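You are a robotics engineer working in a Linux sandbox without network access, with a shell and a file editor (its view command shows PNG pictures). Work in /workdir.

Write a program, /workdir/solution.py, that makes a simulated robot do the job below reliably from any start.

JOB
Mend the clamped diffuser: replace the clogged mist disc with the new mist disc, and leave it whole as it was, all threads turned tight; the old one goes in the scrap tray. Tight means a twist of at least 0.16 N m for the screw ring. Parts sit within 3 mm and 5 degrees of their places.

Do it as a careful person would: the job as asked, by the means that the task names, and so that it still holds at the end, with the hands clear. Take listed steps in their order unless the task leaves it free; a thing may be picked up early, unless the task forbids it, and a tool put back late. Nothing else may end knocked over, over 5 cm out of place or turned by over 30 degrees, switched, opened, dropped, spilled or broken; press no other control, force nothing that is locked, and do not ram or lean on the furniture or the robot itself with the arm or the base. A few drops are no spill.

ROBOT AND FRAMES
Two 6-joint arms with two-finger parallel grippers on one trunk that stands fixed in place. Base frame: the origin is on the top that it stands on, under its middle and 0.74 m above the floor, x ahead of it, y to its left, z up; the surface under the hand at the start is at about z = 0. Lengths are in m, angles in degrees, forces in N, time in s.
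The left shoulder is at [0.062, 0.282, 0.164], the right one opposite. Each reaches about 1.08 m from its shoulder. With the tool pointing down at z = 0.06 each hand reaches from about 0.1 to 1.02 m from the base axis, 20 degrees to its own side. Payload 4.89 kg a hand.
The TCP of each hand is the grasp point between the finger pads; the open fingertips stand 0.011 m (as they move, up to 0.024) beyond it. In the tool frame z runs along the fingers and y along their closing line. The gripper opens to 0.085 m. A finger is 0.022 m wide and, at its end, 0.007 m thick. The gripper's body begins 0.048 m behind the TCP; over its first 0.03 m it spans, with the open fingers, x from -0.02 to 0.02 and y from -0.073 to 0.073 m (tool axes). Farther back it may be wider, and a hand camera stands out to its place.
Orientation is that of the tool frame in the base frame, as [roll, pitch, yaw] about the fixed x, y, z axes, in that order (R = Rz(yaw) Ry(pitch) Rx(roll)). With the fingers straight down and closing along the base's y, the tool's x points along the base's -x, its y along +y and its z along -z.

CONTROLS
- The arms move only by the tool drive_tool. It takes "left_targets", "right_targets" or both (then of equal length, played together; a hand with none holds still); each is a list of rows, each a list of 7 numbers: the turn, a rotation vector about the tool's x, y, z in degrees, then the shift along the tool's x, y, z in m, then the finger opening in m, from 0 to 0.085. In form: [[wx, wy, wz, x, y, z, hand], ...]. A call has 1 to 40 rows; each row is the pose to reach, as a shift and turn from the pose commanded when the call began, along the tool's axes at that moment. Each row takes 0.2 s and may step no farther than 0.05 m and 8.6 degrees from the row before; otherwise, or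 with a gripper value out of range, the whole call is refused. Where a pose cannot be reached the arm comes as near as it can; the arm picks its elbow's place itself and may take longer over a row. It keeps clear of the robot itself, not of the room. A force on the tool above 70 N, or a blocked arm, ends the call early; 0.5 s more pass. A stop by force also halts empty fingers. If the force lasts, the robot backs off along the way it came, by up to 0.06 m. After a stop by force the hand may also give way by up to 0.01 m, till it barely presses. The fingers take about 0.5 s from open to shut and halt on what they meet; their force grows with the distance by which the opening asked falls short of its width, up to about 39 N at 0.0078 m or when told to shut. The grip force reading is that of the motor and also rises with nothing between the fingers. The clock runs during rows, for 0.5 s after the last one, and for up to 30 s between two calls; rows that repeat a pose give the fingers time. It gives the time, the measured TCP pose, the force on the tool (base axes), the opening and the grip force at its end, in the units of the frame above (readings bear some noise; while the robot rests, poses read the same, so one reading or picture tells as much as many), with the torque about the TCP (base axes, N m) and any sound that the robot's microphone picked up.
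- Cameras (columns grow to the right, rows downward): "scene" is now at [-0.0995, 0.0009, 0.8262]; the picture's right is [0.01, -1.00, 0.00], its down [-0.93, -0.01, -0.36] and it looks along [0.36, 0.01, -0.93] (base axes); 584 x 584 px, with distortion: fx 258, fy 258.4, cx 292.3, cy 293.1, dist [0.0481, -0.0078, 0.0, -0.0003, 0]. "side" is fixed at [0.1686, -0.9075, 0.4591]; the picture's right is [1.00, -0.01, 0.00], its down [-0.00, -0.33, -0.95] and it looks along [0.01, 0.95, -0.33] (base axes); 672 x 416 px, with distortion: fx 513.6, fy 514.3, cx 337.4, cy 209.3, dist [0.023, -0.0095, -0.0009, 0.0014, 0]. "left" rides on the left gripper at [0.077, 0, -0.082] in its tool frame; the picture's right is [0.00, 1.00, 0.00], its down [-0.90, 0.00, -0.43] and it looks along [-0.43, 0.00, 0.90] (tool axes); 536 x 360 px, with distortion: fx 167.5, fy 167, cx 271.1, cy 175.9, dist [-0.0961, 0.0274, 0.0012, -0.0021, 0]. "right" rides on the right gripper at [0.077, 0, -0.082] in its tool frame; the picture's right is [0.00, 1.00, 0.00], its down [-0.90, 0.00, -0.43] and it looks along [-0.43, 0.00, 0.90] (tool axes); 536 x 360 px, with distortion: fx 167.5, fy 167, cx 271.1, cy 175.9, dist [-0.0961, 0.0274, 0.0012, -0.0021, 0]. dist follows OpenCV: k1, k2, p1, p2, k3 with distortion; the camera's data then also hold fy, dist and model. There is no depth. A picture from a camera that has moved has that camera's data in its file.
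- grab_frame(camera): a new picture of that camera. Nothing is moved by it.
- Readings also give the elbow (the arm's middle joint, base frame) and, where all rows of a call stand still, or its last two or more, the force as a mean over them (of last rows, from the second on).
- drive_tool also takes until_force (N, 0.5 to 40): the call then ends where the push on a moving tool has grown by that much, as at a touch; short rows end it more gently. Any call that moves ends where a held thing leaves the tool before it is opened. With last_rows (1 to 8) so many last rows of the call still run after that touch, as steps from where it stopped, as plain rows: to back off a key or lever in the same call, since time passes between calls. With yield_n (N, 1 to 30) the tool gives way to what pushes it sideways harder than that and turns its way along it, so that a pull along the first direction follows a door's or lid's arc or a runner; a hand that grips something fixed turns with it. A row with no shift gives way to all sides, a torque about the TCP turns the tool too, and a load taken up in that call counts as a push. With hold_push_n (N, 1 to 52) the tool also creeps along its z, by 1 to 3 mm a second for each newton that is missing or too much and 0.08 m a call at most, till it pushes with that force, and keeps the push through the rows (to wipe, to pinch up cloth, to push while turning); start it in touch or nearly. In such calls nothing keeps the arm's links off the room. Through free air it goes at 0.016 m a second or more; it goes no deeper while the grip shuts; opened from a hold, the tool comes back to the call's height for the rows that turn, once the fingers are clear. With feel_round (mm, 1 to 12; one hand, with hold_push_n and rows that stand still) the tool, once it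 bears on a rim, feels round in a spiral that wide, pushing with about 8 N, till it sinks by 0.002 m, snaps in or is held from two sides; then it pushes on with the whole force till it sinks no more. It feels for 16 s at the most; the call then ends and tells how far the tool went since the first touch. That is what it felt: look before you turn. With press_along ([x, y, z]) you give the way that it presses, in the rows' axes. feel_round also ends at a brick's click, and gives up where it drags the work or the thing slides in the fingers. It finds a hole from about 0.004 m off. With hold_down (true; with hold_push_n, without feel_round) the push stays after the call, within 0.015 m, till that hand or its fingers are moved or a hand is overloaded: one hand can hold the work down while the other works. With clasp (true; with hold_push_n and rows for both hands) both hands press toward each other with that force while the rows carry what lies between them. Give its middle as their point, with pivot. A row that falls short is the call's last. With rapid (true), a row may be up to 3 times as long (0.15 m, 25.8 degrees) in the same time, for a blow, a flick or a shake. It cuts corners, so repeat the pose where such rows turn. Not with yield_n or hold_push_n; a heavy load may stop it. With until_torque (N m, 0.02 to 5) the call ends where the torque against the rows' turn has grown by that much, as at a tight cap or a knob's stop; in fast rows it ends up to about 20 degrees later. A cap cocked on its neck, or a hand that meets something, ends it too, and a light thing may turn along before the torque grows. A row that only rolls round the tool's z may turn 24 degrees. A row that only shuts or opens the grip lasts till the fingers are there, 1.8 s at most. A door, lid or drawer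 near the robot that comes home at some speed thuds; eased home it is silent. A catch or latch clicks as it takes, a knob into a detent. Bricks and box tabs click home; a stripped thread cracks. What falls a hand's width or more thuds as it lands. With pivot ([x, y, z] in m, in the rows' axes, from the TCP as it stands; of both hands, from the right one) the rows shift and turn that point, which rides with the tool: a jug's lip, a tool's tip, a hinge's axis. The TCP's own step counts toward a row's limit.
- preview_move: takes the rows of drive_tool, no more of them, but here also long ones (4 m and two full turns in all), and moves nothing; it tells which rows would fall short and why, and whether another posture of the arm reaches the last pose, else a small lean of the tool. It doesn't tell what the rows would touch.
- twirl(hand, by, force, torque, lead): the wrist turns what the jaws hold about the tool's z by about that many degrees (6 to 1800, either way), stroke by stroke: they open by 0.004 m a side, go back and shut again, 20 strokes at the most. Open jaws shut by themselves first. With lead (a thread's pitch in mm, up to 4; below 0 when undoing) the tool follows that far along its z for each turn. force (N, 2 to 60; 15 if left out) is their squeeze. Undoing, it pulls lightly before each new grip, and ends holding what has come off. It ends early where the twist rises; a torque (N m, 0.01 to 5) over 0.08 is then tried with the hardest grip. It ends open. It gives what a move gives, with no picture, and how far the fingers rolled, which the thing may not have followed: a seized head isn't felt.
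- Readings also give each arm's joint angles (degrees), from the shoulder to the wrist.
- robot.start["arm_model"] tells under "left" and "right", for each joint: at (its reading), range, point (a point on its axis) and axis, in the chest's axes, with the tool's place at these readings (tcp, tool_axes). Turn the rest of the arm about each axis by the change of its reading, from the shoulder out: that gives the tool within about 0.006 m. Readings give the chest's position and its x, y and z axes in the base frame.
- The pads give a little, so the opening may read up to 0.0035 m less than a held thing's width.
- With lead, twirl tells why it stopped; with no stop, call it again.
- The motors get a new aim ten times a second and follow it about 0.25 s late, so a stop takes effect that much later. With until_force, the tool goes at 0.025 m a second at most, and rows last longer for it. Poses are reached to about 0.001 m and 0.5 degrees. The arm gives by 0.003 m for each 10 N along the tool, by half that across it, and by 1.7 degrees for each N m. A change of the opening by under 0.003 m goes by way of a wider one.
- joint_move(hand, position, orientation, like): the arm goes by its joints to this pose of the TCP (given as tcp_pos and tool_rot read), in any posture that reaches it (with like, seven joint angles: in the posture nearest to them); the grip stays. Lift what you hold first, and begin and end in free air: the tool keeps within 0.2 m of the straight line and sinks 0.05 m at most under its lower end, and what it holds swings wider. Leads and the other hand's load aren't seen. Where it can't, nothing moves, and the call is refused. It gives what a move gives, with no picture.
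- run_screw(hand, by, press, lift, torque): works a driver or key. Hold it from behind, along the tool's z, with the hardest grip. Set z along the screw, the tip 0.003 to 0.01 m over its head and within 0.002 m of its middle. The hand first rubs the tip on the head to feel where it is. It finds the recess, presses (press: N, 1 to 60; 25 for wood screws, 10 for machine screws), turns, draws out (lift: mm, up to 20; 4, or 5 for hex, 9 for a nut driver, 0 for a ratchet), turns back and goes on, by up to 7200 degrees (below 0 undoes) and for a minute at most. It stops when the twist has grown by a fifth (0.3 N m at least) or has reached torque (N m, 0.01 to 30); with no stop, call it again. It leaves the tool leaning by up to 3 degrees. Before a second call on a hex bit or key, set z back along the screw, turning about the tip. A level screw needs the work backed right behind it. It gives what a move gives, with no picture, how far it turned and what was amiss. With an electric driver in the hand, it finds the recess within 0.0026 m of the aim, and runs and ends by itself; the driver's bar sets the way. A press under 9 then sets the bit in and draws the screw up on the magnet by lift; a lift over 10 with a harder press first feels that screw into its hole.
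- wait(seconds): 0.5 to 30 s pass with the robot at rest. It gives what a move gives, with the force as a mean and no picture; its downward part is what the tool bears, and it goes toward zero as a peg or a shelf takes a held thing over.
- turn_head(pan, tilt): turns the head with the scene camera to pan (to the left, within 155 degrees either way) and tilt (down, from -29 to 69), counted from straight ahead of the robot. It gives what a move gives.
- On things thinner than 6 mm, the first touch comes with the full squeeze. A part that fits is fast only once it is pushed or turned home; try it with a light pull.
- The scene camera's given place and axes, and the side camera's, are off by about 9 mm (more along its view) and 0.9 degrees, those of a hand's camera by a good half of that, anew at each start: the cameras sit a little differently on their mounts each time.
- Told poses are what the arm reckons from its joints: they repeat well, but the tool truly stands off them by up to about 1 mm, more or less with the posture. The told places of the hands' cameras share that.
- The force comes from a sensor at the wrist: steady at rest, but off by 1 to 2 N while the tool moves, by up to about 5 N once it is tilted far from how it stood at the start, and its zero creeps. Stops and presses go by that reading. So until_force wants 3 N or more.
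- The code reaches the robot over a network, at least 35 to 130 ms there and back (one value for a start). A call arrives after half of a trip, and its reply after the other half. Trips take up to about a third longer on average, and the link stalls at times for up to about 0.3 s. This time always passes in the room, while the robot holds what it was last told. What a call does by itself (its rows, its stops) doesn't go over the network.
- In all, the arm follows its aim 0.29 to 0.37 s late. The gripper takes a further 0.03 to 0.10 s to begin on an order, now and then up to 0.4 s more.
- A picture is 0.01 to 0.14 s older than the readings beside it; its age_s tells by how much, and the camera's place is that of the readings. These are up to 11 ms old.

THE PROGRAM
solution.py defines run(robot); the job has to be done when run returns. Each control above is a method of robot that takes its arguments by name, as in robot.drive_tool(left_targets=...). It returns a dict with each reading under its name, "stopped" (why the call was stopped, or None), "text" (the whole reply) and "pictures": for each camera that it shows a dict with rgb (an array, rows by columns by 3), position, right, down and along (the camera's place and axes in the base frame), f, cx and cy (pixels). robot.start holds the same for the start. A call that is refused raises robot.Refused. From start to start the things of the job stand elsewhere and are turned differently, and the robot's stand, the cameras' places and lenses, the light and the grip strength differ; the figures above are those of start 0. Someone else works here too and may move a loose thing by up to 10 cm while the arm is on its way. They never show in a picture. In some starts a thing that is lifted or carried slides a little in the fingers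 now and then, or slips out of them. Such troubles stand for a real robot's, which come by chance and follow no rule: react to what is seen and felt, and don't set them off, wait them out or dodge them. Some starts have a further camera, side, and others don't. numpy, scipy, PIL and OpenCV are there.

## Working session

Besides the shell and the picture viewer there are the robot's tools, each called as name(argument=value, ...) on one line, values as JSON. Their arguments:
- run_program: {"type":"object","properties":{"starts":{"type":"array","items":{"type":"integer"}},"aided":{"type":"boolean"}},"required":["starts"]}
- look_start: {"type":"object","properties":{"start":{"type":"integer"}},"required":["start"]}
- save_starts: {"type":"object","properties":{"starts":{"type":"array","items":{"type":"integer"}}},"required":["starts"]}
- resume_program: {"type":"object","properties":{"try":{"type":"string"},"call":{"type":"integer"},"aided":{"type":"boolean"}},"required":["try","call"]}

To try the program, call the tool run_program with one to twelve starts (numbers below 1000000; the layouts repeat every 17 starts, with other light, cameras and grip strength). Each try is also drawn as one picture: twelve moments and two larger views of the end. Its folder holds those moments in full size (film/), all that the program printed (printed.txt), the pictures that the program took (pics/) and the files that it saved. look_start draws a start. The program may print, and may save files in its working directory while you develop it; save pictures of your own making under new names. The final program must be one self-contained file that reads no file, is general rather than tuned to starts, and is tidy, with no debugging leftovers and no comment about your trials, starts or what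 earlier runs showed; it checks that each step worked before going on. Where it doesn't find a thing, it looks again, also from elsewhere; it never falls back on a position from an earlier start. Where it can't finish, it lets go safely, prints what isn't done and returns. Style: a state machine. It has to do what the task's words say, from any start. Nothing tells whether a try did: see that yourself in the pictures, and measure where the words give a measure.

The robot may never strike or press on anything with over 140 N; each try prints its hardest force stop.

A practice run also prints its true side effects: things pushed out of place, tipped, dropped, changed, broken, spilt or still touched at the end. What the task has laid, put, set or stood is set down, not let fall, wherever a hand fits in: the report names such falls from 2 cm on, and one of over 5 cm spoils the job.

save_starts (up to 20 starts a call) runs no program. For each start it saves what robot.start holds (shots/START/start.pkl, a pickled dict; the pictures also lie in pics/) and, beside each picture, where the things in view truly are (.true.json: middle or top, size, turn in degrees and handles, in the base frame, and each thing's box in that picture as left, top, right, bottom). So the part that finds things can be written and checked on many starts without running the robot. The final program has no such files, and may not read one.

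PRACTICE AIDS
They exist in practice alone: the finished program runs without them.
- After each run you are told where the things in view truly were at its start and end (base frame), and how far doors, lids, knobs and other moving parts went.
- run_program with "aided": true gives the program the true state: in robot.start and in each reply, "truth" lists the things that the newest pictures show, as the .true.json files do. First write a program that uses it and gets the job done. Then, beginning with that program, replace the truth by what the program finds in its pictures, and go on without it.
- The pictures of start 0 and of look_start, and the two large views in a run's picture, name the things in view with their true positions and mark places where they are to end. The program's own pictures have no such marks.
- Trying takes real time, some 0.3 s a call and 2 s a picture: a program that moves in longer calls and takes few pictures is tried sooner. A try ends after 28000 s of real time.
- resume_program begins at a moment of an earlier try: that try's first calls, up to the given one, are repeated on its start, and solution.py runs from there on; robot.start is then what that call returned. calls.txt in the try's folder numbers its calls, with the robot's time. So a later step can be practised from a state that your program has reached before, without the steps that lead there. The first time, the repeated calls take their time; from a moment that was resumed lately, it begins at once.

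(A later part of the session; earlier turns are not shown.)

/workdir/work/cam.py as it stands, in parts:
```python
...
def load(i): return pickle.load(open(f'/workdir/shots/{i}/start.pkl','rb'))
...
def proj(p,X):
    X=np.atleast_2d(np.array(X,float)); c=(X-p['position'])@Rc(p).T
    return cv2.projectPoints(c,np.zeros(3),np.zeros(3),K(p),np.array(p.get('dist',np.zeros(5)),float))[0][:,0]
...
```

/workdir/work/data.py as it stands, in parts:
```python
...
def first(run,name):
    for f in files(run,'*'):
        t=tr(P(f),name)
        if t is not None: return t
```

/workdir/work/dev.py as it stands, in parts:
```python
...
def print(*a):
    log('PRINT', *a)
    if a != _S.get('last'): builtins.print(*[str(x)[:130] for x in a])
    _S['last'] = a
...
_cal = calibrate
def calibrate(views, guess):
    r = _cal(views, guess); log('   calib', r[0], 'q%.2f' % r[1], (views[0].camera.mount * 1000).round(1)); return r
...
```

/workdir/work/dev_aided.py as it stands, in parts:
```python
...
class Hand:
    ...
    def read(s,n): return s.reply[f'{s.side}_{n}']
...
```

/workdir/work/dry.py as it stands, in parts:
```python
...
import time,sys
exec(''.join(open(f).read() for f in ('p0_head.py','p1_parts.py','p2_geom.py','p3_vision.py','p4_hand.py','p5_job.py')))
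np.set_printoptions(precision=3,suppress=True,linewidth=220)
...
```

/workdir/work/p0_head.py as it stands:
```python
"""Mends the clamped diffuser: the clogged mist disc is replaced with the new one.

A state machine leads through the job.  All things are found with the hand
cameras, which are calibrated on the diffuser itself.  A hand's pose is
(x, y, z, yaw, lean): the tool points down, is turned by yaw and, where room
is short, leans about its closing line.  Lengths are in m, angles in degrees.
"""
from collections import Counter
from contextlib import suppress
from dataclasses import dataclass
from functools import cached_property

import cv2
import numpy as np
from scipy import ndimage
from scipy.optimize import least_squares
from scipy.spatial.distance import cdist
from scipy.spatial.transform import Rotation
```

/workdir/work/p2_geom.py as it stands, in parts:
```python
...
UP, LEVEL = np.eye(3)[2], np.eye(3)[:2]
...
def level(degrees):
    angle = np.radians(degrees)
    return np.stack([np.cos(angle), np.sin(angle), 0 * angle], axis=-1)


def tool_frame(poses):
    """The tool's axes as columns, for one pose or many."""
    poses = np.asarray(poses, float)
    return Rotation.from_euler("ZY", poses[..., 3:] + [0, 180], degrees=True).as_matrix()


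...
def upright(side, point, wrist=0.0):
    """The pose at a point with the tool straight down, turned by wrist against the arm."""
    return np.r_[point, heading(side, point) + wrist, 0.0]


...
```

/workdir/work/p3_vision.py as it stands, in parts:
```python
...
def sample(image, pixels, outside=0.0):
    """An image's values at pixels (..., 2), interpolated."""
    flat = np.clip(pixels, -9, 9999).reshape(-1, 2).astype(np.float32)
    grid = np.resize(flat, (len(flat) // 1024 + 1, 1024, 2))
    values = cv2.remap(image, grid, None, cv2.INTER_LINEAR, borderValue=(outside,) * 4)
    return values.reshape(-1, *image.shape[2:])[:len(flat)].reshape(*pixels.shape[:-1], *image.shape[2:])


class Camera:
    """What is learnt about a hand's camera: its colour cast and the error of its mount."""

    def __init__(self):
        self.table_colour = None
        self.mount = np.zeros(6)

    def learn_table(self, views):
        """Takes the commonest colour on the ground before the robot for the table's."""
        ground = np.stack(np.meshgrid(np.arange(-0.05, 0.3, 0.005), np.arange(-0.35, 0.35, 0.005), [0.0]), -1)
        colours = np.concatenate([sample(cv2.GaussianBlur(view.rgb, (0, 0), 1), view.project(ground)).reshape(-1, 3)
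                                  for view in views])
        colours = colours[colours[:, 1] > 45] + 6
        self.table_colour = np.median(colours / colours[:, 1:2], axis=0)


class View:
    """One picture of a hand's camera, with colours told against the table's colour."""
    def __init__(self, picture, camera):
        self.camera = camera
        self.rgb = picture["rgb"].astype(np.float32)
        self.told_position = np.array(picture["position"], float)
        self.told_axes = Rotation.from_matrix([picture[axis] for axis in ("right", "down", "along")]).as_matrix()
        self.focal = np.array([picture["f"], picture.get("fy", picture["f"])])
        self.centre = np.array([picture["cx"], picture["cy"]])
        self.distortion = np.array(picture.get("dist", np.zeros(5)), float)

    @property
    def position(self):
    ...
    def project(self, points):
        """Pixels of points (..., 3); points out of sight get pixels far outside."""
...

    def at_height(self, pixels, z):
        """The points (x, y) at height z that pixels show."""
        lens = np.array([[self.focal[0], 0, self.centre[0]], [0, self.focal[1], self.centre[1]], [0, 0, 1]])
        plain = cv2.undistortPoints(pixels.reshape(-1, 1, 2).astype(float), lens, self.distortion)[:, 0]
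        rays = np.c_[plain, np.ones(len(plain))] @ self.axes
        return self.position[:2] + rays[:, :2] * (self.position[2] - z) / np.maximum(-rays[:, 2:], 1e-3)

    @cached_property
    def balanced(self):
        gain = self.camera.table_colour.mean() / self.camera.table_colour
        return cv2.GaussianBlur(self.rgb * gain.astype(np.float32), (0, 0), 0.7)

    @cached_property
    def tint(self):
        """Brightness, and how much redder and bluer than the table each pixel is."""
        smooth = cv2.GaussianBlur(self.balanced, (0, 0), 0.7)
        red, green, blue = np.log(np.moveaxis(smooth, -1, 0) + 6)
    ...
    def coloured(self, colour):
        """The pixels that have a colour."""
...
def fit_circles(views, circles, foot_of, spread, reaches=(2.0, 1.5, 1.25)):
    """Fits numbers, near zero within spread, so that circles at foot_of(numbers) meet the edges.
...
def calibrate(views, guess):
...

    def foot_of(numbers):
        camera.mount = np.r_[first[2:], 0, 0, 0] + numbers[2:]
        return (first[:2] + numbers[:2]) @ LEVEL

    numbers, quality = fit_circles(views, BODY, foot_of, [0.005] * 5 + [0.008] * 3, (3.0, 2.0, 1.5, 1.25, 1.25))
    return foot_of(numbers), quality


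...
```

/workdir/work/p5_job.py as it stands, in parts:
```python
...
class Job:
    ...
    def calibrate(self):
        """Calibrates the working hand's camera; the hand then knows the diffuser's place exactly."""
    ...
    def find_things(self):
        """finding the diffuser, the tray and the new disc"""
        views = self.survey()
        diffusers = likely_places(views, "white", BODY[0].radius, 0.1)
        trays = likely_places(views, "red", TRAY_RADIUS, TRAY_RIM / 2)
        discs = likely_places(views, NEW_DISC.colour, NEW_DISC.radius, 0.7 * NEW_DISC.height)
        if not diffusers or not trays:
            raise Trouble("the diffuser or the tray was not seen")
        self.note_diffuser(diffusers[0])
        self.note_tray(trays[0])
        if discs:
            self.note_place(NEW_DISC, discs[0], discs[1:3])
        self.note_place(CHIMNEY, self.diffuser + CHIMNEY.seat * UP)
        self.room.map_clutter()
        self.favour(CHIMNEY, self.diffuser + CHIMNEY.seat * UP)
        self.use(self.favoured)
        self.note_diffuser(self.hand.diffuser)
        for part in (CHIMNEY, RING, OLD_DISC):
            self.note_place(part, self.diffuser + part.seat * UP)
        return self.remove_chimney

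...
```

run_program(starts=[0,1,2,3,4,5,6,7,9,12,27,28], aided=true)

```text
start 0: the program ran to its end; ended at 398 s after 148 calls; force stops 0; side effects: mist disc old was dropped, not set down; picture: runs/017_start0/film.png
truly, at the start (base frame, m): mist disc middle [0.049, 0.184, 0.009], turned -109.0 degrees; diffuser chimney middle [0.12, 0.05, 0.108], turned -90.0 degrees; scrap tray top [0.17, -0.23, 0.004], turned -94.0 degrees; kitchen roll middle [0.51, 0.36, 0.115], turned -50.0 degrees; leaflet middle [0.377, -0.037, 0.133], turned -88.0 degrees
truly, at the end (base frame, m): mist disc middle [0.134, 0.07, 0.092], turned 51.0 degrees; screw ring middle [0.197, -0.075, 0.011], turned -25.0 degrees; diffuser chimney middle [0.263, 0.119, 0.041], turned -89.0 degrees; clogged mist disc middle [0.072, -0.052, 0.009], turned 88.0 degrees; scrap tray top [0.17, -0.23, 0.004], turned -94.0 degrees; leaflet middle [0.377, -0.037, 0.133], turned -88.0 degrees; scrap tray middle [0.17, -0.23, 0.013], turned -94.0 degrees
chimney  ([0.263, 0.119, 0.041], 62)
screw ring  ([0.197, -0.075, 0.011], 0)
clogged disc  ([0.072, -0.052, 0.009], 180)
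new disc over ([0.134, 0.07, 0.092], 124)

start 1: the program ran to its end; ended at 414 s after 148 calls; force stops 0; side effects: none; picture: runs/017_start1/film.png
truly, at the start (base frame, m): mist disc middle [0.211, 0.233, 0.009], turned 60.0 degrees; screw ring middle [0.12, 0.05, 0.09], turned -90.0 degrees; diffuser chimney middle [0.12, 0.05, 0.108], turned -90.0 degrees; scrap tray top [0.17, -0.23, 0.004], turned -94.0 degrees; kitchen roll middle [0.51, 0.36, 0.115], turned -50.0 degrees; leaflet middle [0.428, 0.007, 0.133], turned -105.0 degrees
truly, at the end (base frame, m): mist disc middle [0.186, 0.005, 0.012], turned -11.0 degrees; screw ring middle [0.196, 0.084, 0.011], turned 52.0 degrees; diffuser chimney middle [0.327, 0.165, 0.03], turned -88.0 degrees; clogged mist disc middle [0.239, -0.008, 0.009], turned 45.0 degrees; scrap tray top [0.17, -0.23, 0.004], turned -94.0 degrees; leaflet middle [0.428, 0.007, 0.133], turned -105.0 degrees; scrap tray middle [0.17, -0.23, 0.013], turned -94.0 degrees
chimney  ([0.327, 0.165, 0.03], 90)
screw ring  ([0.197, 0.08, 0.011], 180)
clogged disc  ([0.239, -0.008, 0.009], 180)
new disc over ([0.186, 0.005, 0.012], 91)

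start 2: the program ran to its end; ended at 179 s after 74 calls; force stops 0; side effects: none; picture: runs/017_start2/film.png
truly, at the start (base frame, m): mist disc middle [0.03, 0.195, 0.009], turned -145.0 degrees; screw ring middle [0.12, 0.15, 0.09], turned -90.0 degrees; diffuser chimney middle [0.12, 0.15, 0.108], turned -90.0 degrees; clogged mist disc middle [0.12, 0.15, 0.089], turned -90.0 degrees; scrap tray top [0.17, -0.13, 0.004], turned -94.0 degrees; kitchen roll middle [0.51, 0.46, 0.115], turned -50.0 degrees; leaflet middle [0.402, 0.09, 0.133], turned -101.0 degrees
truly, at the end (base frame, m): mist disc middle [0.021, 0.101, 0.009], turned -171.0 degrees; screw ring middle [0.12, 0.15, 0.09], turned -90.0 degrees; diffuser chimney middle [0.353, 0.377, 0.027], turned -43.0 degrees; clogged mist disc middle [0.12, 0.15, 0.089], turned -90.0 degrees; scrap tray top [0.17, -0.13, 0.004], turned -94.0 degrees; scrap tray middle [0.17, -0.13, 0.013], turned -94.0 degrees; leaflet middle [0.402, 0.09, 0.133], turned -101.0 degrees
chimney  None
new disc  ([0.021, 0.101, 0.009], 180)

start 3: the program ran to its end; ended at 432 s after 151 calls; force stops 0; side effects: none; picture: runs/017_start3/film.png
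truly, at the start (base frame, m): mist disc middle [0.063, 0.298, 0.009], turned -77.0 degrees; screw ring middle [0.07, 0.1, 0.09], turned -90.0 degrees; diffuser chimney middle [0.07, 0.1, 0.108], turned -90.0 degrees; clogged mist disc middle [0.07, 0.1, 0.089], turned -90.0 degrees; scrap tray top [0.12, -0.18, 0.004], turned -94.0 degrees; kitchen roll middle [0.46, 0.41, 0.115], turned -50.0 degrees; leaflet middle [0.339, 0.022, 0.133], turned -105.0 degrees
truly, at the end (base frame, m): mist disc middle [0.062, 0.282, 0.009], turned 28.0 degrees; screw ring middle [-0.06, 0.065, 0.011], turned -103.0 degrees; diffuser chimney middle [0.267, 0.186, 0.032], turned -127.0 degrees; clogged mist disc middle [0.229, 0.132, 0.009], turned -91.0 degrees; scrap tray top [0.12, -0.18, 0.004], turned -94.0 degrees; leaflet middle [0.339, 0.022, 0.133], turned -105.0 degrees; scrap tray middle [0.12, -0.18, 0.013], turned -94.0 degrees; bean tin middle [0.05, -1.02, 0.025], turned -82.0 degrees
chimney  ([0.267, 0.186, 0.032], 180)
screw ring  ([-0.06, 0.065, 0.011], 0)
clogged disc  ([0.229, 0.036, 0.009], 0)
new disc over ([0.062, 0.282, 0.009], 0)

start 4: the program ran to its end; ended at 417 s after 142 calls; force stops 0; side effects: none; picture: runs/017_start4/film.png
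truly, at the start (base frame, m): mist disc middle [0.264, -0.387, 0.009], turned 28.0 degrees; screw ring middle [0.08, -0.15, 0.09], turned 90.0 degrees; diffuser chimney middle [0.08, -0.15, 0.108], turned 90.0 degrees; clogged mist disc middle [0.08, -0.15, 0.089], turned 90.0 degrees; scrap tray top [0.03, 0.13, 0.004], turned 86.0 degrees
truly, at the end (base frame, m): mist disc middle [0.072, -0.127, 0.091], turned 19.0 degrees; screw ring middle [0.131, -0.256, 0.011], turned -60.0 degrees; diffuser chimney middle [0.143, -0.028, 0.032], turned 91.0 degrees; clogged mist disc middle [0.193, -0.178, 0.009], turned 100.0 degrees; scrap tray top [0.03, 0.13, 0.004], turned 86.0 degrees; leaflet middle [-0.166, -0.044, 0.133], turned 89.0 degrees; scrap tray middle [0.03, 0.13, 0.013], turned 86.0 degrees; kitchen roll middle [-0.31, -0.46, 0.115], turned 130.0 degrees
chimney  ([0.143, -0.028, 0.032], 0)
screw ring  ([0.131, -0.256, 0.011], 180)
clogged disc  ([0.193, -0.178, 0.009], 0)
new disc over ([0.072, -0.127, 0.091], 58)

start 5: the program ran to its end; ended at 176 s after 63 calls; force stops 1, the hardest at 70 N; side effects: none; picture: runs/017_start5/film.png
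truly, at the start (base frame, m): screw ring middle [0.07, 0.15, 0.09], turned -90.0 degrees; diffuser chimney middle [0.07, 0.15, 0.108], turned -90.0 degrees; clogged mist disc middle [0.07, 0.15, 0.089], turned -90.0 degrees; scrap tray top [0.12, -0.13, 0.004], turned -94.0 degrees; kitchen roll middle [0.46, 0.46, 0.115], turned -50.0 degrees
truly, at the end (base frame, m): mist disc middle [0.132, 0.247, 0.009], turned -171.0 degrees; screw ring middle [0.07, 0.15, 0.09], turned -90.0 degrees; diffuser chimney middle [0.279, 0.381, 0.03], turned -30.0 degrees; clogged mist disc middle [0.07, 0.15, 0.089], turned -90.0 degrees; scrap tray top [0.12, -0.13, 0.004], turned -94.0 degrees
chimney  None
lution.py", line 592, in travel
    raise Trouble(f"the {self.side} arm found no way through")
<run_path>.Trouble: the right arm found no way through

start 6: the program ran to its end; ended at 382 s after 147 calls; force stops 0; side effects: none; picture: runs/017_start6/film.png
truly, at the start (base frame, m): mist disc middle [0.221, 0.249, 0.009], turned -121.0 degrees; screw ring middle [0.12, 0.05, 0.09], turned -90.0 degrees; diffuser chimney middle [0.12, 0.05, 0.108], turned -90.0 degrees; clogged mist disc middle [0.12, 0.05, 0.089], turned -90.0 degrees; scrap tray top [0.17, -0.23, 0.004], turned -94.0 degrees; kitchen roll middle [0.51, 0.36, 0.115], turned -50.0 degrees; leaflet middle [0.387, -0.033, 0.133], turned -80.0 degrees
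truly, at the end (base frame, m): mist disc middle [0.186, -0.029, 0.009], turned -162.0 degrees; screw ring middle [0.197, 0.113, 0.011], turned -53.0 degrees; diffuser chimney middle [0.267, -0.081, 0.027], turned -147.0 degrees; clogged mist disc middle [0.212, -0.062, 0.012], turned -27.0 degrees; scrap tray top [0.17, -0.23, 0.004], turned -94.0 degrees; leaflet middle [0.387, -0.033, 0.133], turned -80.0 degrees; scrap tray middle [0.17, -0.23, 0.013], turned -94.0 degrees; bean tin middle [0.1, -1.07, 0.025], turned -82.0 degrees
chimney  ([0.267, -0.081, 0.027], 118)
screw ring  ([0.197, 0.113, 0.011], 0)
clogged disc  ([0.212, -0.062, 0.012], 91)
new disc over ([0.186, -0.029, 0.009], 180)

start 7: the program ran to its end; ended at 200 s after 77 calls; force stops 0; side effects: none; picture: runs/017_start7/film.png
truly, at the start (base frame, m): mist disc middle [0.181, 0.289, 0.009], turned 125.0 degrees; diffuser chimney middle [0.12, 0.15, 0.108], turned -90.0 degrees; scrap tray top [0.17, -0.13, 0.004], turned -94.0 degrees; kitchen roll middle [0.51, 0.46, 0.115], turned -50.0 degrees; leaflet middle [0.385, 0.023, 0.133], turned -94.0 degrees; scrap tray middle [0.17, -0.13, 0.013], turned -94.0 degrees
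truly, at the end (base frame, m): mist disc middle [0.014, 0.131, 0.012], turned 171.0 degrees; screw ring middle [0.12, 0.15, 0.09], turned -90.0 degrees; diffuser chimney middle [0.226, 0.24, 0.032], turned -58.0 degrees; clogged mist disc middle [0.12, 0.15, 0.089], turned -90.0 degrees; scrap tray top [0.17, -0.13, 0.004], turned -94.0 degrees; scrap tray middle [0.17, -0.13, 0.013], turned -94.0 degrees; leaflet middle [0.385, 0.023, 0.133], turned -94.0 degrees
chimney  None
new disc  ([0.014, 0.131, 0.012], 91)

start 9: the program ran to its end; ended at 359 s after 126 calls; force stops 0; side effects: mist disc old on the floor; picture: runs/017_start9/film.png
truly, at the start (base frame, m): mist disc middle [0.219, -0.151, 0.009], turned 22.0 degrees; screw ring middle [0.13, -0.1, 0.09], turned 90.0 degrees; diffuser chimney middle [0.13, -0.1, 0.108], turned 90.0 degrees; clogged mist disc middle [0.13, -0.1, 0.089], turned 90.0 degrees; scrap tray top [0.08, 0.18, 0.004], turned 86.0 degrees
truly, at the end (base frame, m): mist disc middle [0.129, 0.006, 0.012], turned 30.0 degrees; screw ring middle [-0.015, -0.143, 0.011], turned -36.0 degrees; diffuser chimney middle [0.132, 0.085, 0.026], turned -12.0 degrees; scrap tray top [0.08, 0.18, 0.004], turned 86.0 degrees; scrap tray middle [0.08, 0.18, 0.013], turned 86.0 degrees; leaflet middle [-0.175, -0.06, 0.133], turned 86.0 degrees
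chimney  ([0.126, 0.079, 0.027], 118)
screw ring  ([-0.015, -0.143, 0.011], 0)
clogged disc  ([1.682, 1.921, -0.728], 91)
new disc over ([0.129, 0.006, 0.012], 91)

start 12: the program ran to its end; ended at 167 s after 70 calls; force stops 0; side effects: none; picture: runs/017_start12/film.png
truly, at the start (base frame, m): mist disc middle [0.171, 0.174, 0.009], turned 77.0 degrees; screw ring middle [0.07, 0.1, 0.09], turned -90.0 degrees; diffuser chimney middle [0.07, 0.1, 0.108], turned -90.0 degrees; clogged mist disc middle [0.07, 0.1, 0.089], turned -90.0 degrees; scrap tray top [0.12, -0.18, 0.004], turned -94.0 degrees; kitchen roll middle [0.46, 0.41, 0.115], turned -50.0 degrees; leaflet middle [0.369, -0.016, 0.133], turned -85.0 degrees
truly, at the end (base frame, m): mist disc middle [0.076, -0.028, 0.009], turned -82.0 degrees; screw ring middle [0.07, 0.1, 0.09], turned -90.0 degrees; diffuser chimney middle [-0.019, 0.222, 0.032], turned -19.0 degrees; clogged mist disc middle [0.07, 0.1, 0.089], turned -90.0 degrees; scrap tray top [0.12, -0.18, 0.004], turned -94.0 degrees; scrap tray middle [0.12, -0.18, 0.013], turned -94.0 degrees; leaflet middle [0.369, -0.016, 0.133], turned -85.0 degrees; bean tin middle [0.05, -1.02, 0.025], turned -82.0 degrees
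chimney  None
new disc  ([0.076, -0.028, 0.009], 0)

start 27: the program ran to its end; ended at 378 s after 134 calls; force stops 0; side effects: none; picture: runs/017_start27/film.png
truly, at the start (base frame, m): mist disc middle [0.076, 0.237, 0.009], turned -123.0 degrees; screw ring middle [0.07, 0.1, 0.09], turned -90.0 degrees; diffuser chimney middle [0.07, 0.1, 0.108], turned -90.0 degrees; clogged mist disc middle [0.07, 0.1, 0.089], turned -90.0 degrees; scrap tray top [0.12, -0.18, 0.004], turned -94.0 degrees; leaflet middle [0.409, 0.035, 0.133], turned -90.0 degrees; kitchen roll middle [0.46, 0.41, 0.115], turned -50.0 degrees
truly, at the end (base frame, m): mist disc middle [0.296, -0.075, 0.012], turned -175.0 degrees; screw ring middle [-0.071, 0.065, 0.011], turned -102.0 degrees; diffuser chimney middle [0.286, 0.14, 0.026], turned -44.0 degrees; clogged mist disc middle [0.225, -0.009, 0.009], turned -76.0 degrees; scrap tray top [0.12, -0.18, 0.004], turned -94.0 degrees; leaflet middle [0.409, 0.035, 0.133], turned -90.0 degrees; scrap tray middle [0.12, -0.18, 0.013], turned -94.0 degrees
chimney  ([0.286, 0.14, 0.026], 118)
screw ring  ([-0.071, 0.065, 0.011], 0)
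clogged disc  ([0.225, -0.009, 0.009], 0)
new disc over ([0.296, -0.075, 0.012], 91)

start 28: the program ran to its end; ended at 141 s after 63 calls; force stops 0; side effects: none; picture: runs/017_start28/film.png
truly, at the start (base frame, m): mist disc middle [0.207, 0.1, 0.009], turned -37.0 degrees; screw ring middle [0.12, 0.15, 0.09], turned -90.0 degrees; diffuser chimney middle [0.12, 0.15, 0.108], turned -90.0 degrees; clogged mist disc middle [0.12, 0.15, 0.089], turned -90.0 degrees; scrap tray top [0.17, -0.13, 0.004], turned -94.0 degrees; leaflet middle [0.422, 0.102, 0.133], turned -106.0 degrees; kitchen roll middle [0.51, 0.46, 0.115], turned -50.0 degrees
truly, at the end (base frame, m): mist disc middle [-0.016, 0.192, 0.009], turned -169.0 degrees; screw ring middle [0.12, 0.15, 0.09], turned -90.0 degrees; diffuser chimney middle [0.324, 0.325, 0.03], turned -49.0 degrees; clogged mist disc middle [0.12, 0.15, 0.089], turned -90.0 degrees; scrap tray top [0.17, -0.13, 0.004], turned -94.0 degrees; scrap tray middle [0.17, -0.13, 0.013], turned -94.0 degrees; bean tin middle [0.1, -0.97, 0.025], turned -82.0 degrees; leaflet middle [0.422, 0.102, 0.133], turned -106.0 degrees
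chimney  None
new disc  ([-0.016, 0.192, 0.009], 180)
```

```bash
cd /workdir/work; tail -22 ../runs/017_start5/log.txt | cut -c1-250; cat > fall.py <<'E'
import glob,pickle,os,numpy as np,cv2,re
from cam import proj
NAMES = {'chimney': 'diffuser chimney', 'screw ring': 'screw ring', 'clogged disc': 'clogged mist disc', 'new disc': 'mist disc'}
def P(f): return pickle.load(open(f,'rb'))
def cases(pat='017_*'):
    out=[]
    for run in sorted(glob.glob('/workdir/runs/'+pat),key=lambda r:(r.split('/')[-1][:3],int(r.split('start')[1]))):
        for name in NAMES:
            k=name.replace(' ','')
            far=[P(f) for f in sorted(glob.glob(f'{run}/*_far-{k}.pkl'))]; near=[P(f) for f in sorted(glob.glob(f'{run}/*_near-{k}.pkl'))]
            if not far: continue
            t=None
            for d in far+near:
                for x in d['truth']:
                    if x['name']==NAMES[name] and 'centre' in x: t=x
            out.append(dict(run=run,name=name,far=far,near=near,truth=t))
    return out
if __name__=='__main__':
    import sys
    rows=[]
    for c in cases(sys.argv[1]):
        if c['name'] not in sys.argv[2].split(',') or not c['near']: continue
        ims=[]
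        for d in c['near']:
            u=proj(d['pic'],c['truth']['centre'])[0]; r=45 if c['name']=='chimney' else 32 if 'ring' in c['name'] else 22
            im=cv2.getRectSubPix(d['pic']['rgb'][:,:,::-1].copy(),(2*r,2*r),tuple(map(float,u)))
            ims.append(cv2.resize(im,(190,190),interpolation=cv2.INTER_CUBIC))
        while len(ims)<3: ims.append(ims[0]*0)
        row=np.hstack(ims); cv2.putText(row,c['run'].split('start')[1]+' t%d'%c['truth']['tilt'],(3,15),0,0.55,(0,0,255),2); rows.append(row)
    if len(rows)%2: rows.append(rows[0]*0)
    cv2.imwrite(sys.argv[3],np.vstack([np.hstack(rows[i:i+2]) for i in range(0,len(rows),2)]))
E
python3 fall.py '017_*' 'new disc' v.png; python3 fall.py '017_*' 'chimney,screw ring' v2.png
```

```text
  153 choose_grasp  (new disc, [0.1332 0.3143 0.    ]) -> [  0.1331   0.3092   0.033   88.8419 -12.    ] cpu4.0
  162       truth 20 mist disc ([0.132, 0.247, 0.009], 0)
  162    locate 20 see [0.1181 0.3386 0.    ] d [-15.2  24.3   0. ] q0.14
  173 choose_grasp  (new disc, [ 0.5599 -0.3789  0.    ]) -> [  0.5599  -0.3789   0.0335 -10.7991   0.    ] cpu0.4
  176    stop right [0.5613, -0.3789, 0.1075] [-0.2, -0.3, 3.0] 0.0451 stopped in row 11 (right hand): the force on the tool passed its limit at 70 N (the readings are from after the stop)  
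  176 Traceback (most recent call last):
  File "solution.py", line 1207, in run
    job.take(NEW_DISC, job.diffuser + 0.2 * UP); drop(NEW_DISC, False)
    ~~~~~~~~^^^^^^^^^^^^^^^^^^^^^^^^^^^^^^^^^^^
  File "solution.py", line 883, in take
    self.lift(part, self.reach(part))
                    ~~~~~~~~~~^^^^^^
  File "solution.py", line 861, in reach
    elif (foot := self.approach(part, self.places[part][0])) is not None:
                  ~~~~~~~~~~~~~^^^^^^^^^^^^^^^^^^^^^^^^^^^^
  File "solution.py", line 836, in approach
    hand.travel(hover_pose(part, pose))
    ~~~~~~~~~~~^^^^^^^^^^^^^^^^^^^^^^^^
  File "solution.py", line 592, in travel
    raise Trouble(f"the {self.side} arm found no way through")
<run_path>.Trouble: the right arm found no way through
```

View /workdir/work/v.png

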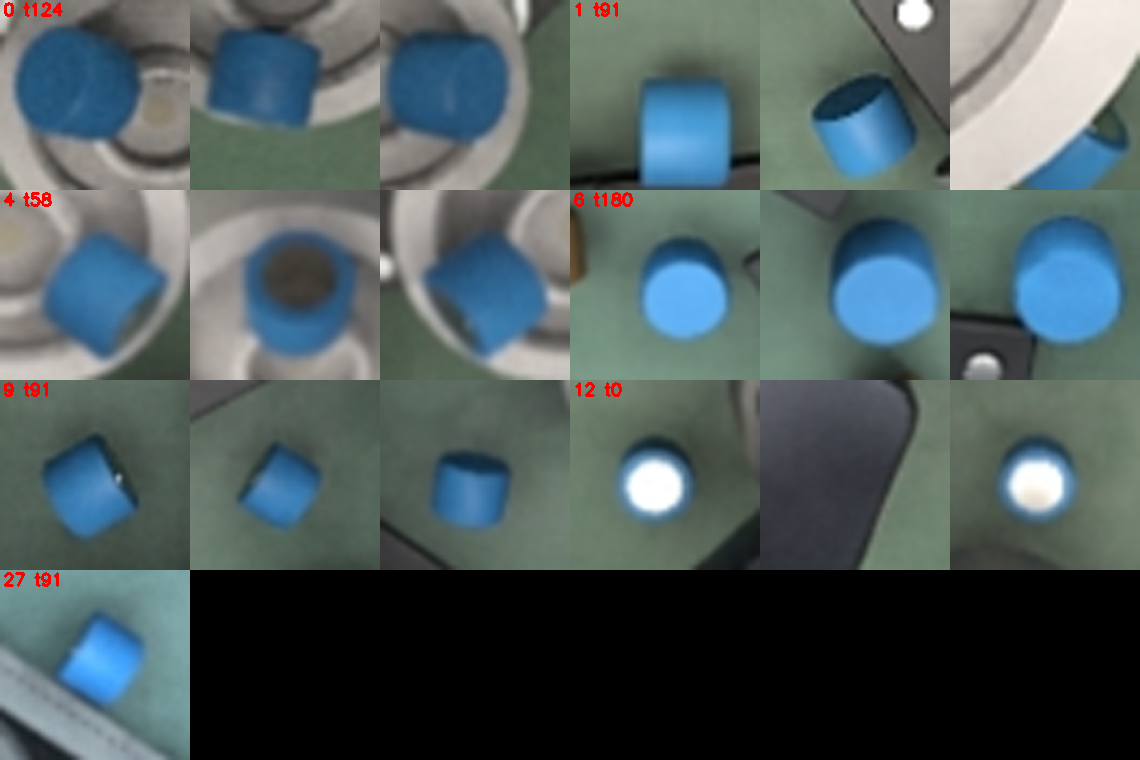

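View /workdir/work/v2.png

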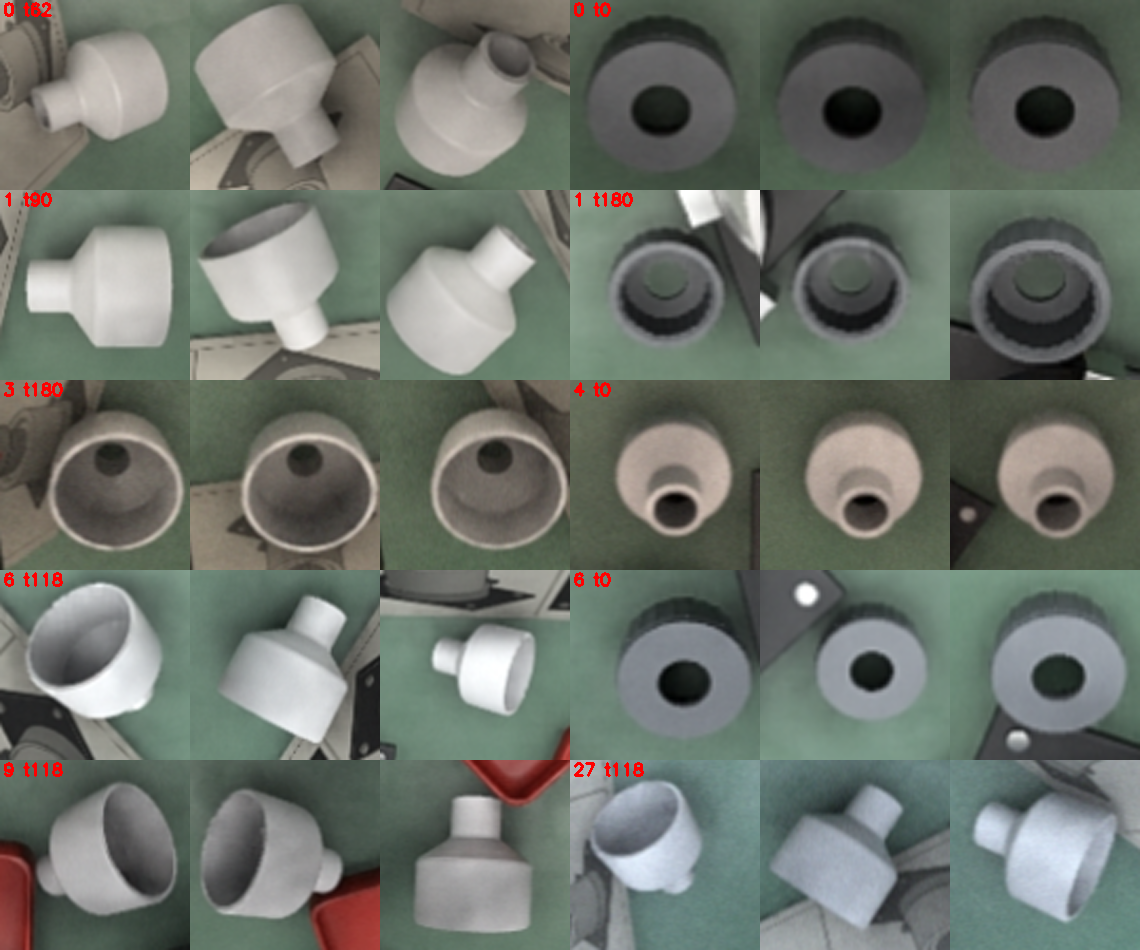

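```bash
cd /workdir/work; mkdir -p v015; cp p[0-5]_*.py dev.py v015/; rm v015/p5_job_014.py; mv p5_job_014.py v015/old_p5_014.txt
cat > p1_parts.py <<'E'


# --------------------------------------------------------------------- parts

@dataclass(frozen=True)
class Circle:
    """A round edge, and how far to both sides of its nearest point it is seen from above and from below."""
    radius: float
    height: float
    above: float = 180.0
    below: float = 0.0

    def points(self):
        """Rows of radius, height, angle from the eye, whether seen from above and from below, whether straight."""
        arc = max(self.above, self.below)
        angles = np.linspace(-arc, arc, int(arc / 180 * (24 + 1000 * self.radius)))
        return [(self.radius, self.height, a, abs(a) < self.above, abs(a) < self.below, False) for a in angles]


@dataclass(frozen=True)
class Wall:
    """The two straight edges of a cylinder."""
    radius: float
    low: float
    high: float

    def points(self):
        heights = np.arange(self.low + 0.002, self.high - 0.001, 0.003)
        return [(self.radius, height, angle, True, True, True) for angle in (-80, 80) for height in heights]


@dataclass(frozen=True)
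class Part:
    """A round part.  Heights count from its foot; seat is the foot's height in the diffuser.

    It is held at its waist, with the TCP at the height grasp.  Of its edges,
    the circles are enough to know it by while it stands upright.
    """
    name: str
    colour: str
    radius: float
    height: float
    seat: float
    waist: float
    grasp: float
    circles: tuple
    other_edges: tuple

    @property
    def edges(self):
        return self.circles + self.other_edges

    def depth(self, axes):
        """How far the part reaches down from its waist when its top points along axes."""
        radii, heights = np.array([(edge.radius, edge.height) for edge in self.edges if isinstance(edge, Circle)]).T
        slant = np.linalg.norm(axes[..., :2], axis=-1, keepdims=True)
        return (radii * slant + (self.waist - heights) * axes[..., 2:]).max(-1)


CHIMNEY = Part("chimney", "white", radius=0.030, height=0.064, seat=0.076, waist=0.016, grasp=0.031,
               circles=(Circle(0.0096, 0.064), Circle(0.0127, 0.064, 180, 70), Circle(0.0295, 0.0315, 130, 70)),
               other_edges=(Circle(0.0295, 0.0, 70, 180), Circle(0.0265, 0.0, 0, 180),
                            Wall(0.0295, 0.0, 0.0315), Wall(0.0127, 0.046, 0.064)))
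RING = Part("screw ring", "grey", radius=0.023, height=0.022, seat=0.079, waist=0.011, grasp=0.0285,
            circles=(Circle(0.0087, 0.022), Circle(0.0219, 0.022, 180, 60), Circle(0.0222, 0.0, 60, 180)),
            other_edges=(Circle(0.018, 0.0, 0, 180), Wall(0.0225, 0.0, 0.022)))
OLD_DISC = Part("clogged disc", "brown", radius=0.012, height=0.018, seat=0.080, waist=0.009, grasp=0.0335,
                circles=(Circle(0.0119, 0.018, 180, 70), Circle(0.0112, 0.0, 70, 180)),
                other_edges=(Wall(0.0117, 0.0, 0.018),))
NEW_DISC = replace(OLD_DISC, name="new disc", colour="blue", circles=(Circle(0.0086, 0.018), *OLD_DISC.circles))
BODY_RADIUS, NECK_TOP = 0.042, 0.087
BODY = (Circle(BODY_RADIUS, 0.0833), Circle(0.0325, 0.0833))
THREAD_PITCH_MM, THREAD_LENGTH = 2, 0.006
TIGHT = 0.28
TRAY_RADIUS, TRAY_FLOOR, TRAY_RIM = 0.064, 0.004, 0.025
E
python3 - <<'E'
s=open('p0_head.py').read()
s=s.replace("from dataclasses import dataclass\nfrom functools import cached_property","from dataclasses import dataclass, replace\nfrom functools import cache, cached_property")
open('p0_head.py','w').write(s)
s=open('p3_vision.py').read()
a=s.index("    @cached_property\n    def colours(self):"); b=s.index("def calibrate(views, guess):")
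new='''    def colours(self, blur):
        """Brightness and two colour differences: the channels in which edges are sought."""
        if blur not in self.blurred:
            mix = np.array([[1 / 3, 1 / 3, 1 / 3], [0.8, 0.0, -0.8], [0.6, -1.2, 0.6]], np.float32)
            self.blurred[blur] = ndimage.gaussian_filter(self.balanced @ mix.T, (blur, blur, 0))
        return self.blurred[blur]

    def outline(self, edges, feet, axes):
        """Pixels, normals and weights along the edges of a thing, for one or many feet and axes."""
        radii, heights, angles, above, below, straight = edge_points(edges)
        feet, axes = np.broadcast_arrays(feet, axes)
        sight = self.position - feet
        aside = unit(np.cross(axes, sight))
        frames = np.stack([np.cross(aside, axes), aside, axes], axis=-2)
        points = feet[..., None, :] + (radii[:, None] * level(angles) + heights[:, None] * UP) @ frames
        tangents = np.where(straight[:, None], UP, level(angles + 90)) @ frames
        pixels = self.project(points)
        along = self.project(points + 1e-4 * tangents) - pixels
        lengths = np.linalg.norm(along, axis=-1) + 1e-9
        shown = np.where((sight * axes).sum(-1, keepdims=True) > heights, above, below)
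        return pixels, across_to(along) / lengths[..., None], shown * lengths / lengths.max(-1, keepdims=True)

    def contrast(self, pixels, ways, blur=0):
        """How much the colour changes across pixels in the given directions."""
        colours, step = self.colours(blur), (0.75 + blur) * ways
        return np.linalg.norm(sample(colours, pixels + step) - sample(colours, pixels - step), axis=-1)

    def support(self, pixels, normals, blur=0):
        """How well the picture's edges agree with each point of an outline."""
        across, along = (self.contrast(pixels, ways, blur) for ways in (normals, across_to(normals)))
        return np.sqrt(across + 2) - np.sqrt(along + 2)

    def nearest_edges(self, pixels, normals, reach):
        """The edge points within reach (pixels) of an outline, and how clear each is (0 to 1)."""
        steps = np.arange(-reach, reach + 0.01, 0.25)
        trail = pixels[:, None] + normals[:, None] * steps[:, None]
        contrast = ndimage.gaussian_filter(self.contrast(trail, normals[:, None]), (0.6, 1.2), mode="nearest")
        rows, best = np.arange(len(pixels)), contrast.argmax(1)
        peak = np.clip(best, 1, len(steps) - 2)
        before, top, after = (contrast[rows, peak + k] for k in (-1, 0, 1))
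        shift = steps[peak] + 0.125 * np.clip((before - after) / (before - 2 * top + after - 1e-9), -2, 2)
        found = pixels + normals * shift[:, None]
        return found, (best == peak) * np.clip((top - self.contrast(found, across_to(normals))) / 12, 0, 1)


def fit_edges(views, edges, place_of, spread, reaches=(2.0, 1.5, 1.25)):
    """Fits numbers, near zero within spread, so that a thing at place_of(numbers) meets the pictures' edges.

    Returns the numbers and the share of the outline that lies on clear edges.
    """
    def outlines(numbers):
        place = place_of(numbers)
        return [view.outline(edges, *place) for view in views]

    def misfit(numbers):
        return np.concatenate([((points - pixels) * normals).sum(1)
                               for points, (pixels, normals, _) in zip(found, outlines(numbers))])

    spread = np.array(spread, float)
    numbers = np.zeros(len(spread))
    for reach in reaches:
        drawn = outlines(numbers)
        found, clear = zip(*[view.nearest_edges(*outline[:2], reach) for view, outline in zip(views, drawn)])
        clear, shown = np.concatenate(clear), np.concatenate([weights for _, _, weights in drawn])
        numbers = least_squares(lambda x: np.r_[misfit(x) * clear * shown, x / spread], numbers,
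                                loss="soft_l1", f_scale=0.3, x_scale=spread).x
    return numbers, np.average((np.abs(misfit(numbers)) < 0.7) * np.minimum(2 * clear, 1), weights=shown)


def locate(views, edges, foot, ways, extents, axis=UP):
    """The foot of a thing, sought from foot within extents along ways, and how well it fits."""
    ways = np.array(ways, float)
    step = 0.006 * min(np.linalg.norm(view.position - foot - edges[0].height * axis) for view in views)
    offsets = np.stack(np.meshgrid(*[step * np.arange(-(e // step), e // step + 1) for e in extents]), -1)
    feet = foot + offsets.reshape(-1, len(ways)) @ ways
    scores = 0
    for view in views:
        pixels, normals, weights = view.outline(edges, feet, axis)
        scores += np.average(view.support(pixels, normals), weights=weights, axis=-1)
    best = feet[np.argmax(scores)]
    numbers, quality = fit_edges(views, edges, lambda x: (best + x @ ways, axis), extents)
    return best + numbers @ ways, quality


def recognise(views, part, near, extent, floors):
    """Finds a part that may lie anyhow, its lowest point between two floors: its waist, its axis and the fit.

    A swarm of guesses is narrowed round its best members while the pictures are made sharper.
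    """
    random = np.random.default_rng(0)
    likeness = [cv2.GaussianBlur(view.coloured(part.colour) - 1.0 * view.table, (0, 0), 1.5).astype(np.float32)
                for view in views]
    axes = unit(random.normal(size=(5000, 3)) * random.choice([0, 1, 1, 1], (5000, 1)) ** (1 - UP))
    spots = random.uniform([*(near[:2] - extent), floors[0]], [*(near[:2] + extent), floors[1]], (len(axes), 3))
    for blur, scatter in ((3, 3.0), (2, 2.5), (2, 2.0), (1, 1.4), (1, 1.0), (1, 0.7), (0, 0.5), (0, 0.0)):
        feet = spots + part.depth(axes)[:, None] * UP - part.waist * axes
        scores = 0
        for view, alike in zip(views, likeness):
            pixels, normals, weights = view.outline(part.edges, feet, axes)
            scores += (weights * (view.support(pixels, normals, blur) - 0.8)).mean(-1) + sample(alike, pixels).mean(-1)
        order = np.argsort(-scores)
        foot, axis = feet[order[0]], axes[order[0]]
        parents = order[random.exponential(25 * scatter, 1200).astype(int)]
        spots = spots[parents] + random.normal(size=(len(parents), 3)) * 0.001 * scatter
        spots[:, 2] = np.clip(spots[:, 2], *floors)
        axes = unit(axes[parents] + random.normal(size=(len(parents), 3)) * 0.05 * scatter)
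        axes *= random.choice([1, 1, 1, -1], (len(parents), 1))
    numbers, quality = fit_edges(views, part.edges, lambda x: (foot + x[:3], unit(axis + x[3:])), [0.002] * 3 + [0.1] * 3)
    axis = unit(axis + numbers[3:])
    return foot + numbers[:3] + part.waist * axis, axis, quality


'''
s=s[:a]+new+s[b:]
s=s.replace("        self.distortion = np.array(picture.get(\"dist\", np.zeros(5)), float)\n","        self.distortion = np.array(picture.get(\"dist\", np.zeros(5)), float)\n        self.blurred = {}\n")
s=s.replace('''    def foot_of(numbers):
        camera.mount = np.r_[first[2:], 0, 0, 0] + numbers[2:]
        return (first[:2] + numbers[:2]) @ LEVEL

    numbers, quality = fit_circles(views, BODY, foot_of, [0.005] * 5 + [0.008] * 3, (3.0, 2.0, 1.5, 1.25, 1.25))
    return foot_of(numbers), quality
''','''    def place_of(numbers):
        camera.mount = np.r_[first[2:], 0, 0, 0] + numbers[2:]
        return (first[:2] + numbers[:2]) @ LEVEL, UP

    numbers, quality = fit_edges(views, BODY, place_of, [0.005] * 5 + [0.008] * 3, (3.0, 2.0, 1.5, 1.25, 1.25))
    return place_of(numbers)[0], quality
''')
s=s.replace('''class Camera:
''','''def across_to(ways):
    """Directions in a picture, turned by a right angle."""
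    return ways[..., ::-1] * [-1, 1]


@cache
def edge_points(edges):
    """The columns of the points of all edges."""
    return np.array([point for edge in edges for point in edge.points()]).T


class Camera:
''')
open('p3_vision.py','w').write(s)
s=open('p2_geom.py').read()
s=s.replace('''def tool_frame(poses):''','''def unit(vectors):
    return vectors / (np.linalg.norm(vectors, axis=-1, keepdims=True) + 1e-12)


def tool_frame(poses):''')
open('p2_geom.py','w').write(s)
E
cat > lib.py <<'E'
exec(''.join(open('/workdir/work/'+f).read() for f in ('p0_head.py','p1_parts.py','p2_geom.py','p3_vision.py','p4_hand.py','p5_job.py')).replace('BODY[0].radius','BODY_RADIUS'))
PARTS={p.name:p for p in (CHIMNEY,RING,OLD_DISC,NEW_DISC)}
def view_of(d):
    c=Camera(); c.table_colour=d['table']; c.mount=d['mount']; return View(d['pic'],c)
E
cat > rec.py <<'E'
import sys,time
from lib import *
from fall import cases
from multiprocessing import Pool
def one(c):
    part=PARTS[c['name']]; t=np.array(c['truth']['centre']); views=[view_of(d) for d in c['near']]
    rng=np.random.default_rng(1); near=t+np.r_[rng.uniform(-1,1,2)*0.5*part.radius,0]
    t0=time.process_time()
    floors=(0.074,0.09) if t[2]>0.07 else (-0.001,0.005)
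    w,a,q=recognise(views,part,near,0.008+part.radius,floors)
    mid=w+(part.height/2-part.waist)*a
    ims=[]
    for v in views:
        u=v.project(t); r=45 if c['name']=='chimney' else 32 if 'ring' in c['name'] else 22
        im=cv2.resize(cv2.getRectSubPix(v.rgb[:,:,::-1].astype(np.uint8).copy(),(2*r,2*r),tuple(map(float,u))),(150,150),interpolation=cv2.INTER_CUBIC)
        px,_,wt=v.outline(part.edges,w-part.waist*a,a)
        for p in px[wt>0.1]: cv2.circle(im,tuple(np.round(((p-u)*150/(2*r)+74.5)).astype(int)),1,(0,0,255),-1)
        ims.append(im)
    while len(ims)<3: ims.append(ims[0]*0)
    row=np.hstack(ims); cv2.putText(row,c['run'].split('start')[1]+' t%d q%.2f'%(c['truth']['tilt'],q),(3,15),0,0.5,(0,255,255),1)
    return '%s %-12s n%d tilt %3d est %5.1f err %s q%.2f %.1fs'%(c['run'][-11:],c['name'],len(views),c['truth']['tilt'],np.degrees(np.arccos(a[2])),((mid-t)*1000).round(1),q,time.process_time()-t0),row
if __name__=='__main__':
    cs=[c for c in cases(sys.argv[1]) if c['near']]
    cs.sort(key=lambda c:c['name'])
    with Pool(4) as p: res=p.map(one,cs)
    for s,_ in res: print(s)
    rows=[r for _,r in res]
    while len(rows)%3: rows.append(rows[0]*0)
    cv2.imwrite('v.png',np.vstack([np.hstack(rows[i:i+3]) for i in range(0,len(rows),3)]))
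E
nproc; OMP_NUM_THREADS=1 python3 rec.py '017_*'
```

```text
2
/017_start0 chimney      n3 tilt  62 est  60.7 err [ 0.6 -0.6  0.5] q0.67 5.3s
/017_start1 chimney      n3 tilt  90 est  90.2 err [-0.7 -0.3  0.5] q0.69 5.0s
/017_start3 chimney      n3 tilt 180 est 179.8 err [ 0.9  0.3 -0.3] q0.89 5.4s
/017_start4 chimney      n3 tilt   0 est   0.2 err [0.7 0.3 0.5] q0.82 5.0s
/017_start6 chimney      n3 tilt 118 est 117.6 err [-0.6  2.1 -0.2] q0.80 5.3s
/017_start9 chimney      n3 tilt 118 est 118.6 err [ 0.7 -0.   0.1] q0.74 4.8s
017_start27 chimney      n3 tilt 118 est 117.9 err [0.7 0.9 0.5] q0.77 5.3s
/017_start0 clogged disc n3 tilt 180 est 177.7 err [ 0.6 -0.8  0.3] q0.64 1.8s
/017_start1 clogged disc n3 tilt 180 est 179.1 err [-0.7  0.5 -0.8] q0.91 1.7s
/017_start3 clogged disc n3 tilt   0 est 175.5 err [ 0.9 -0.5  0.7] q0.59 1.7s
/017_start4 clogged disc n3 tilt   0 est   0.1 err [ 1.  -0.1 -0.4] q0.98 1.6s
/017_start6 clogged disc n3 tilt  91 est 168.9 err [-0.2  1.3 -0.9] q0.50 2.0s
017_start27 clogged disc n2 tilt   0 est 175.1 err [0.9 0.6 0.5] q0.75 0.9s
/017_start0 new disc     n3 tilt 124 est  20.6 err [-1.3 -0.2 -0.7] q0.27 2.8s
/017_start1 new disc     n3 tilt  91 est  29.2 err [0.2 0.3 0.7] q0.25 2.4s
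/017_start4 new disc     n3 tilt  58 est  60.6 err [0.4 0.  0.7] q0.68 2.4s
/017_start6 new disc     n3 tilt 180 est   3.9 err [ 0.9  0.7 -1.2] q0.46 2.9s
/017_start9 new disc     n3 tilt  91 est  12.4 err [-0.7  1.4 -0.2] q0.31 2.7s
017_start12 new disc     n3 tilt   0 est   0.3 err [ 0.3 -0.3  0.1] q0.33 2.9s
017_start27 new disc     n1 tilt  91 est  23.5 err [ 1.9  0.6 -1.4] q0.48 1.8s
/017_start0 screw ring   n3 tilt   0 est   0.0 err [ 0.2 -0.4 -0.1] q0.93 4.1s
/017_start1 screw ring   n3 tilt 180 est 178.8 err [-1.6  0.5 -1.6] q0.77 3.7s
/017_start6 screw ring   n3 tilt   0 est   0.6 err [-0.1  1.7  0.2] q0.92 4.0s
```

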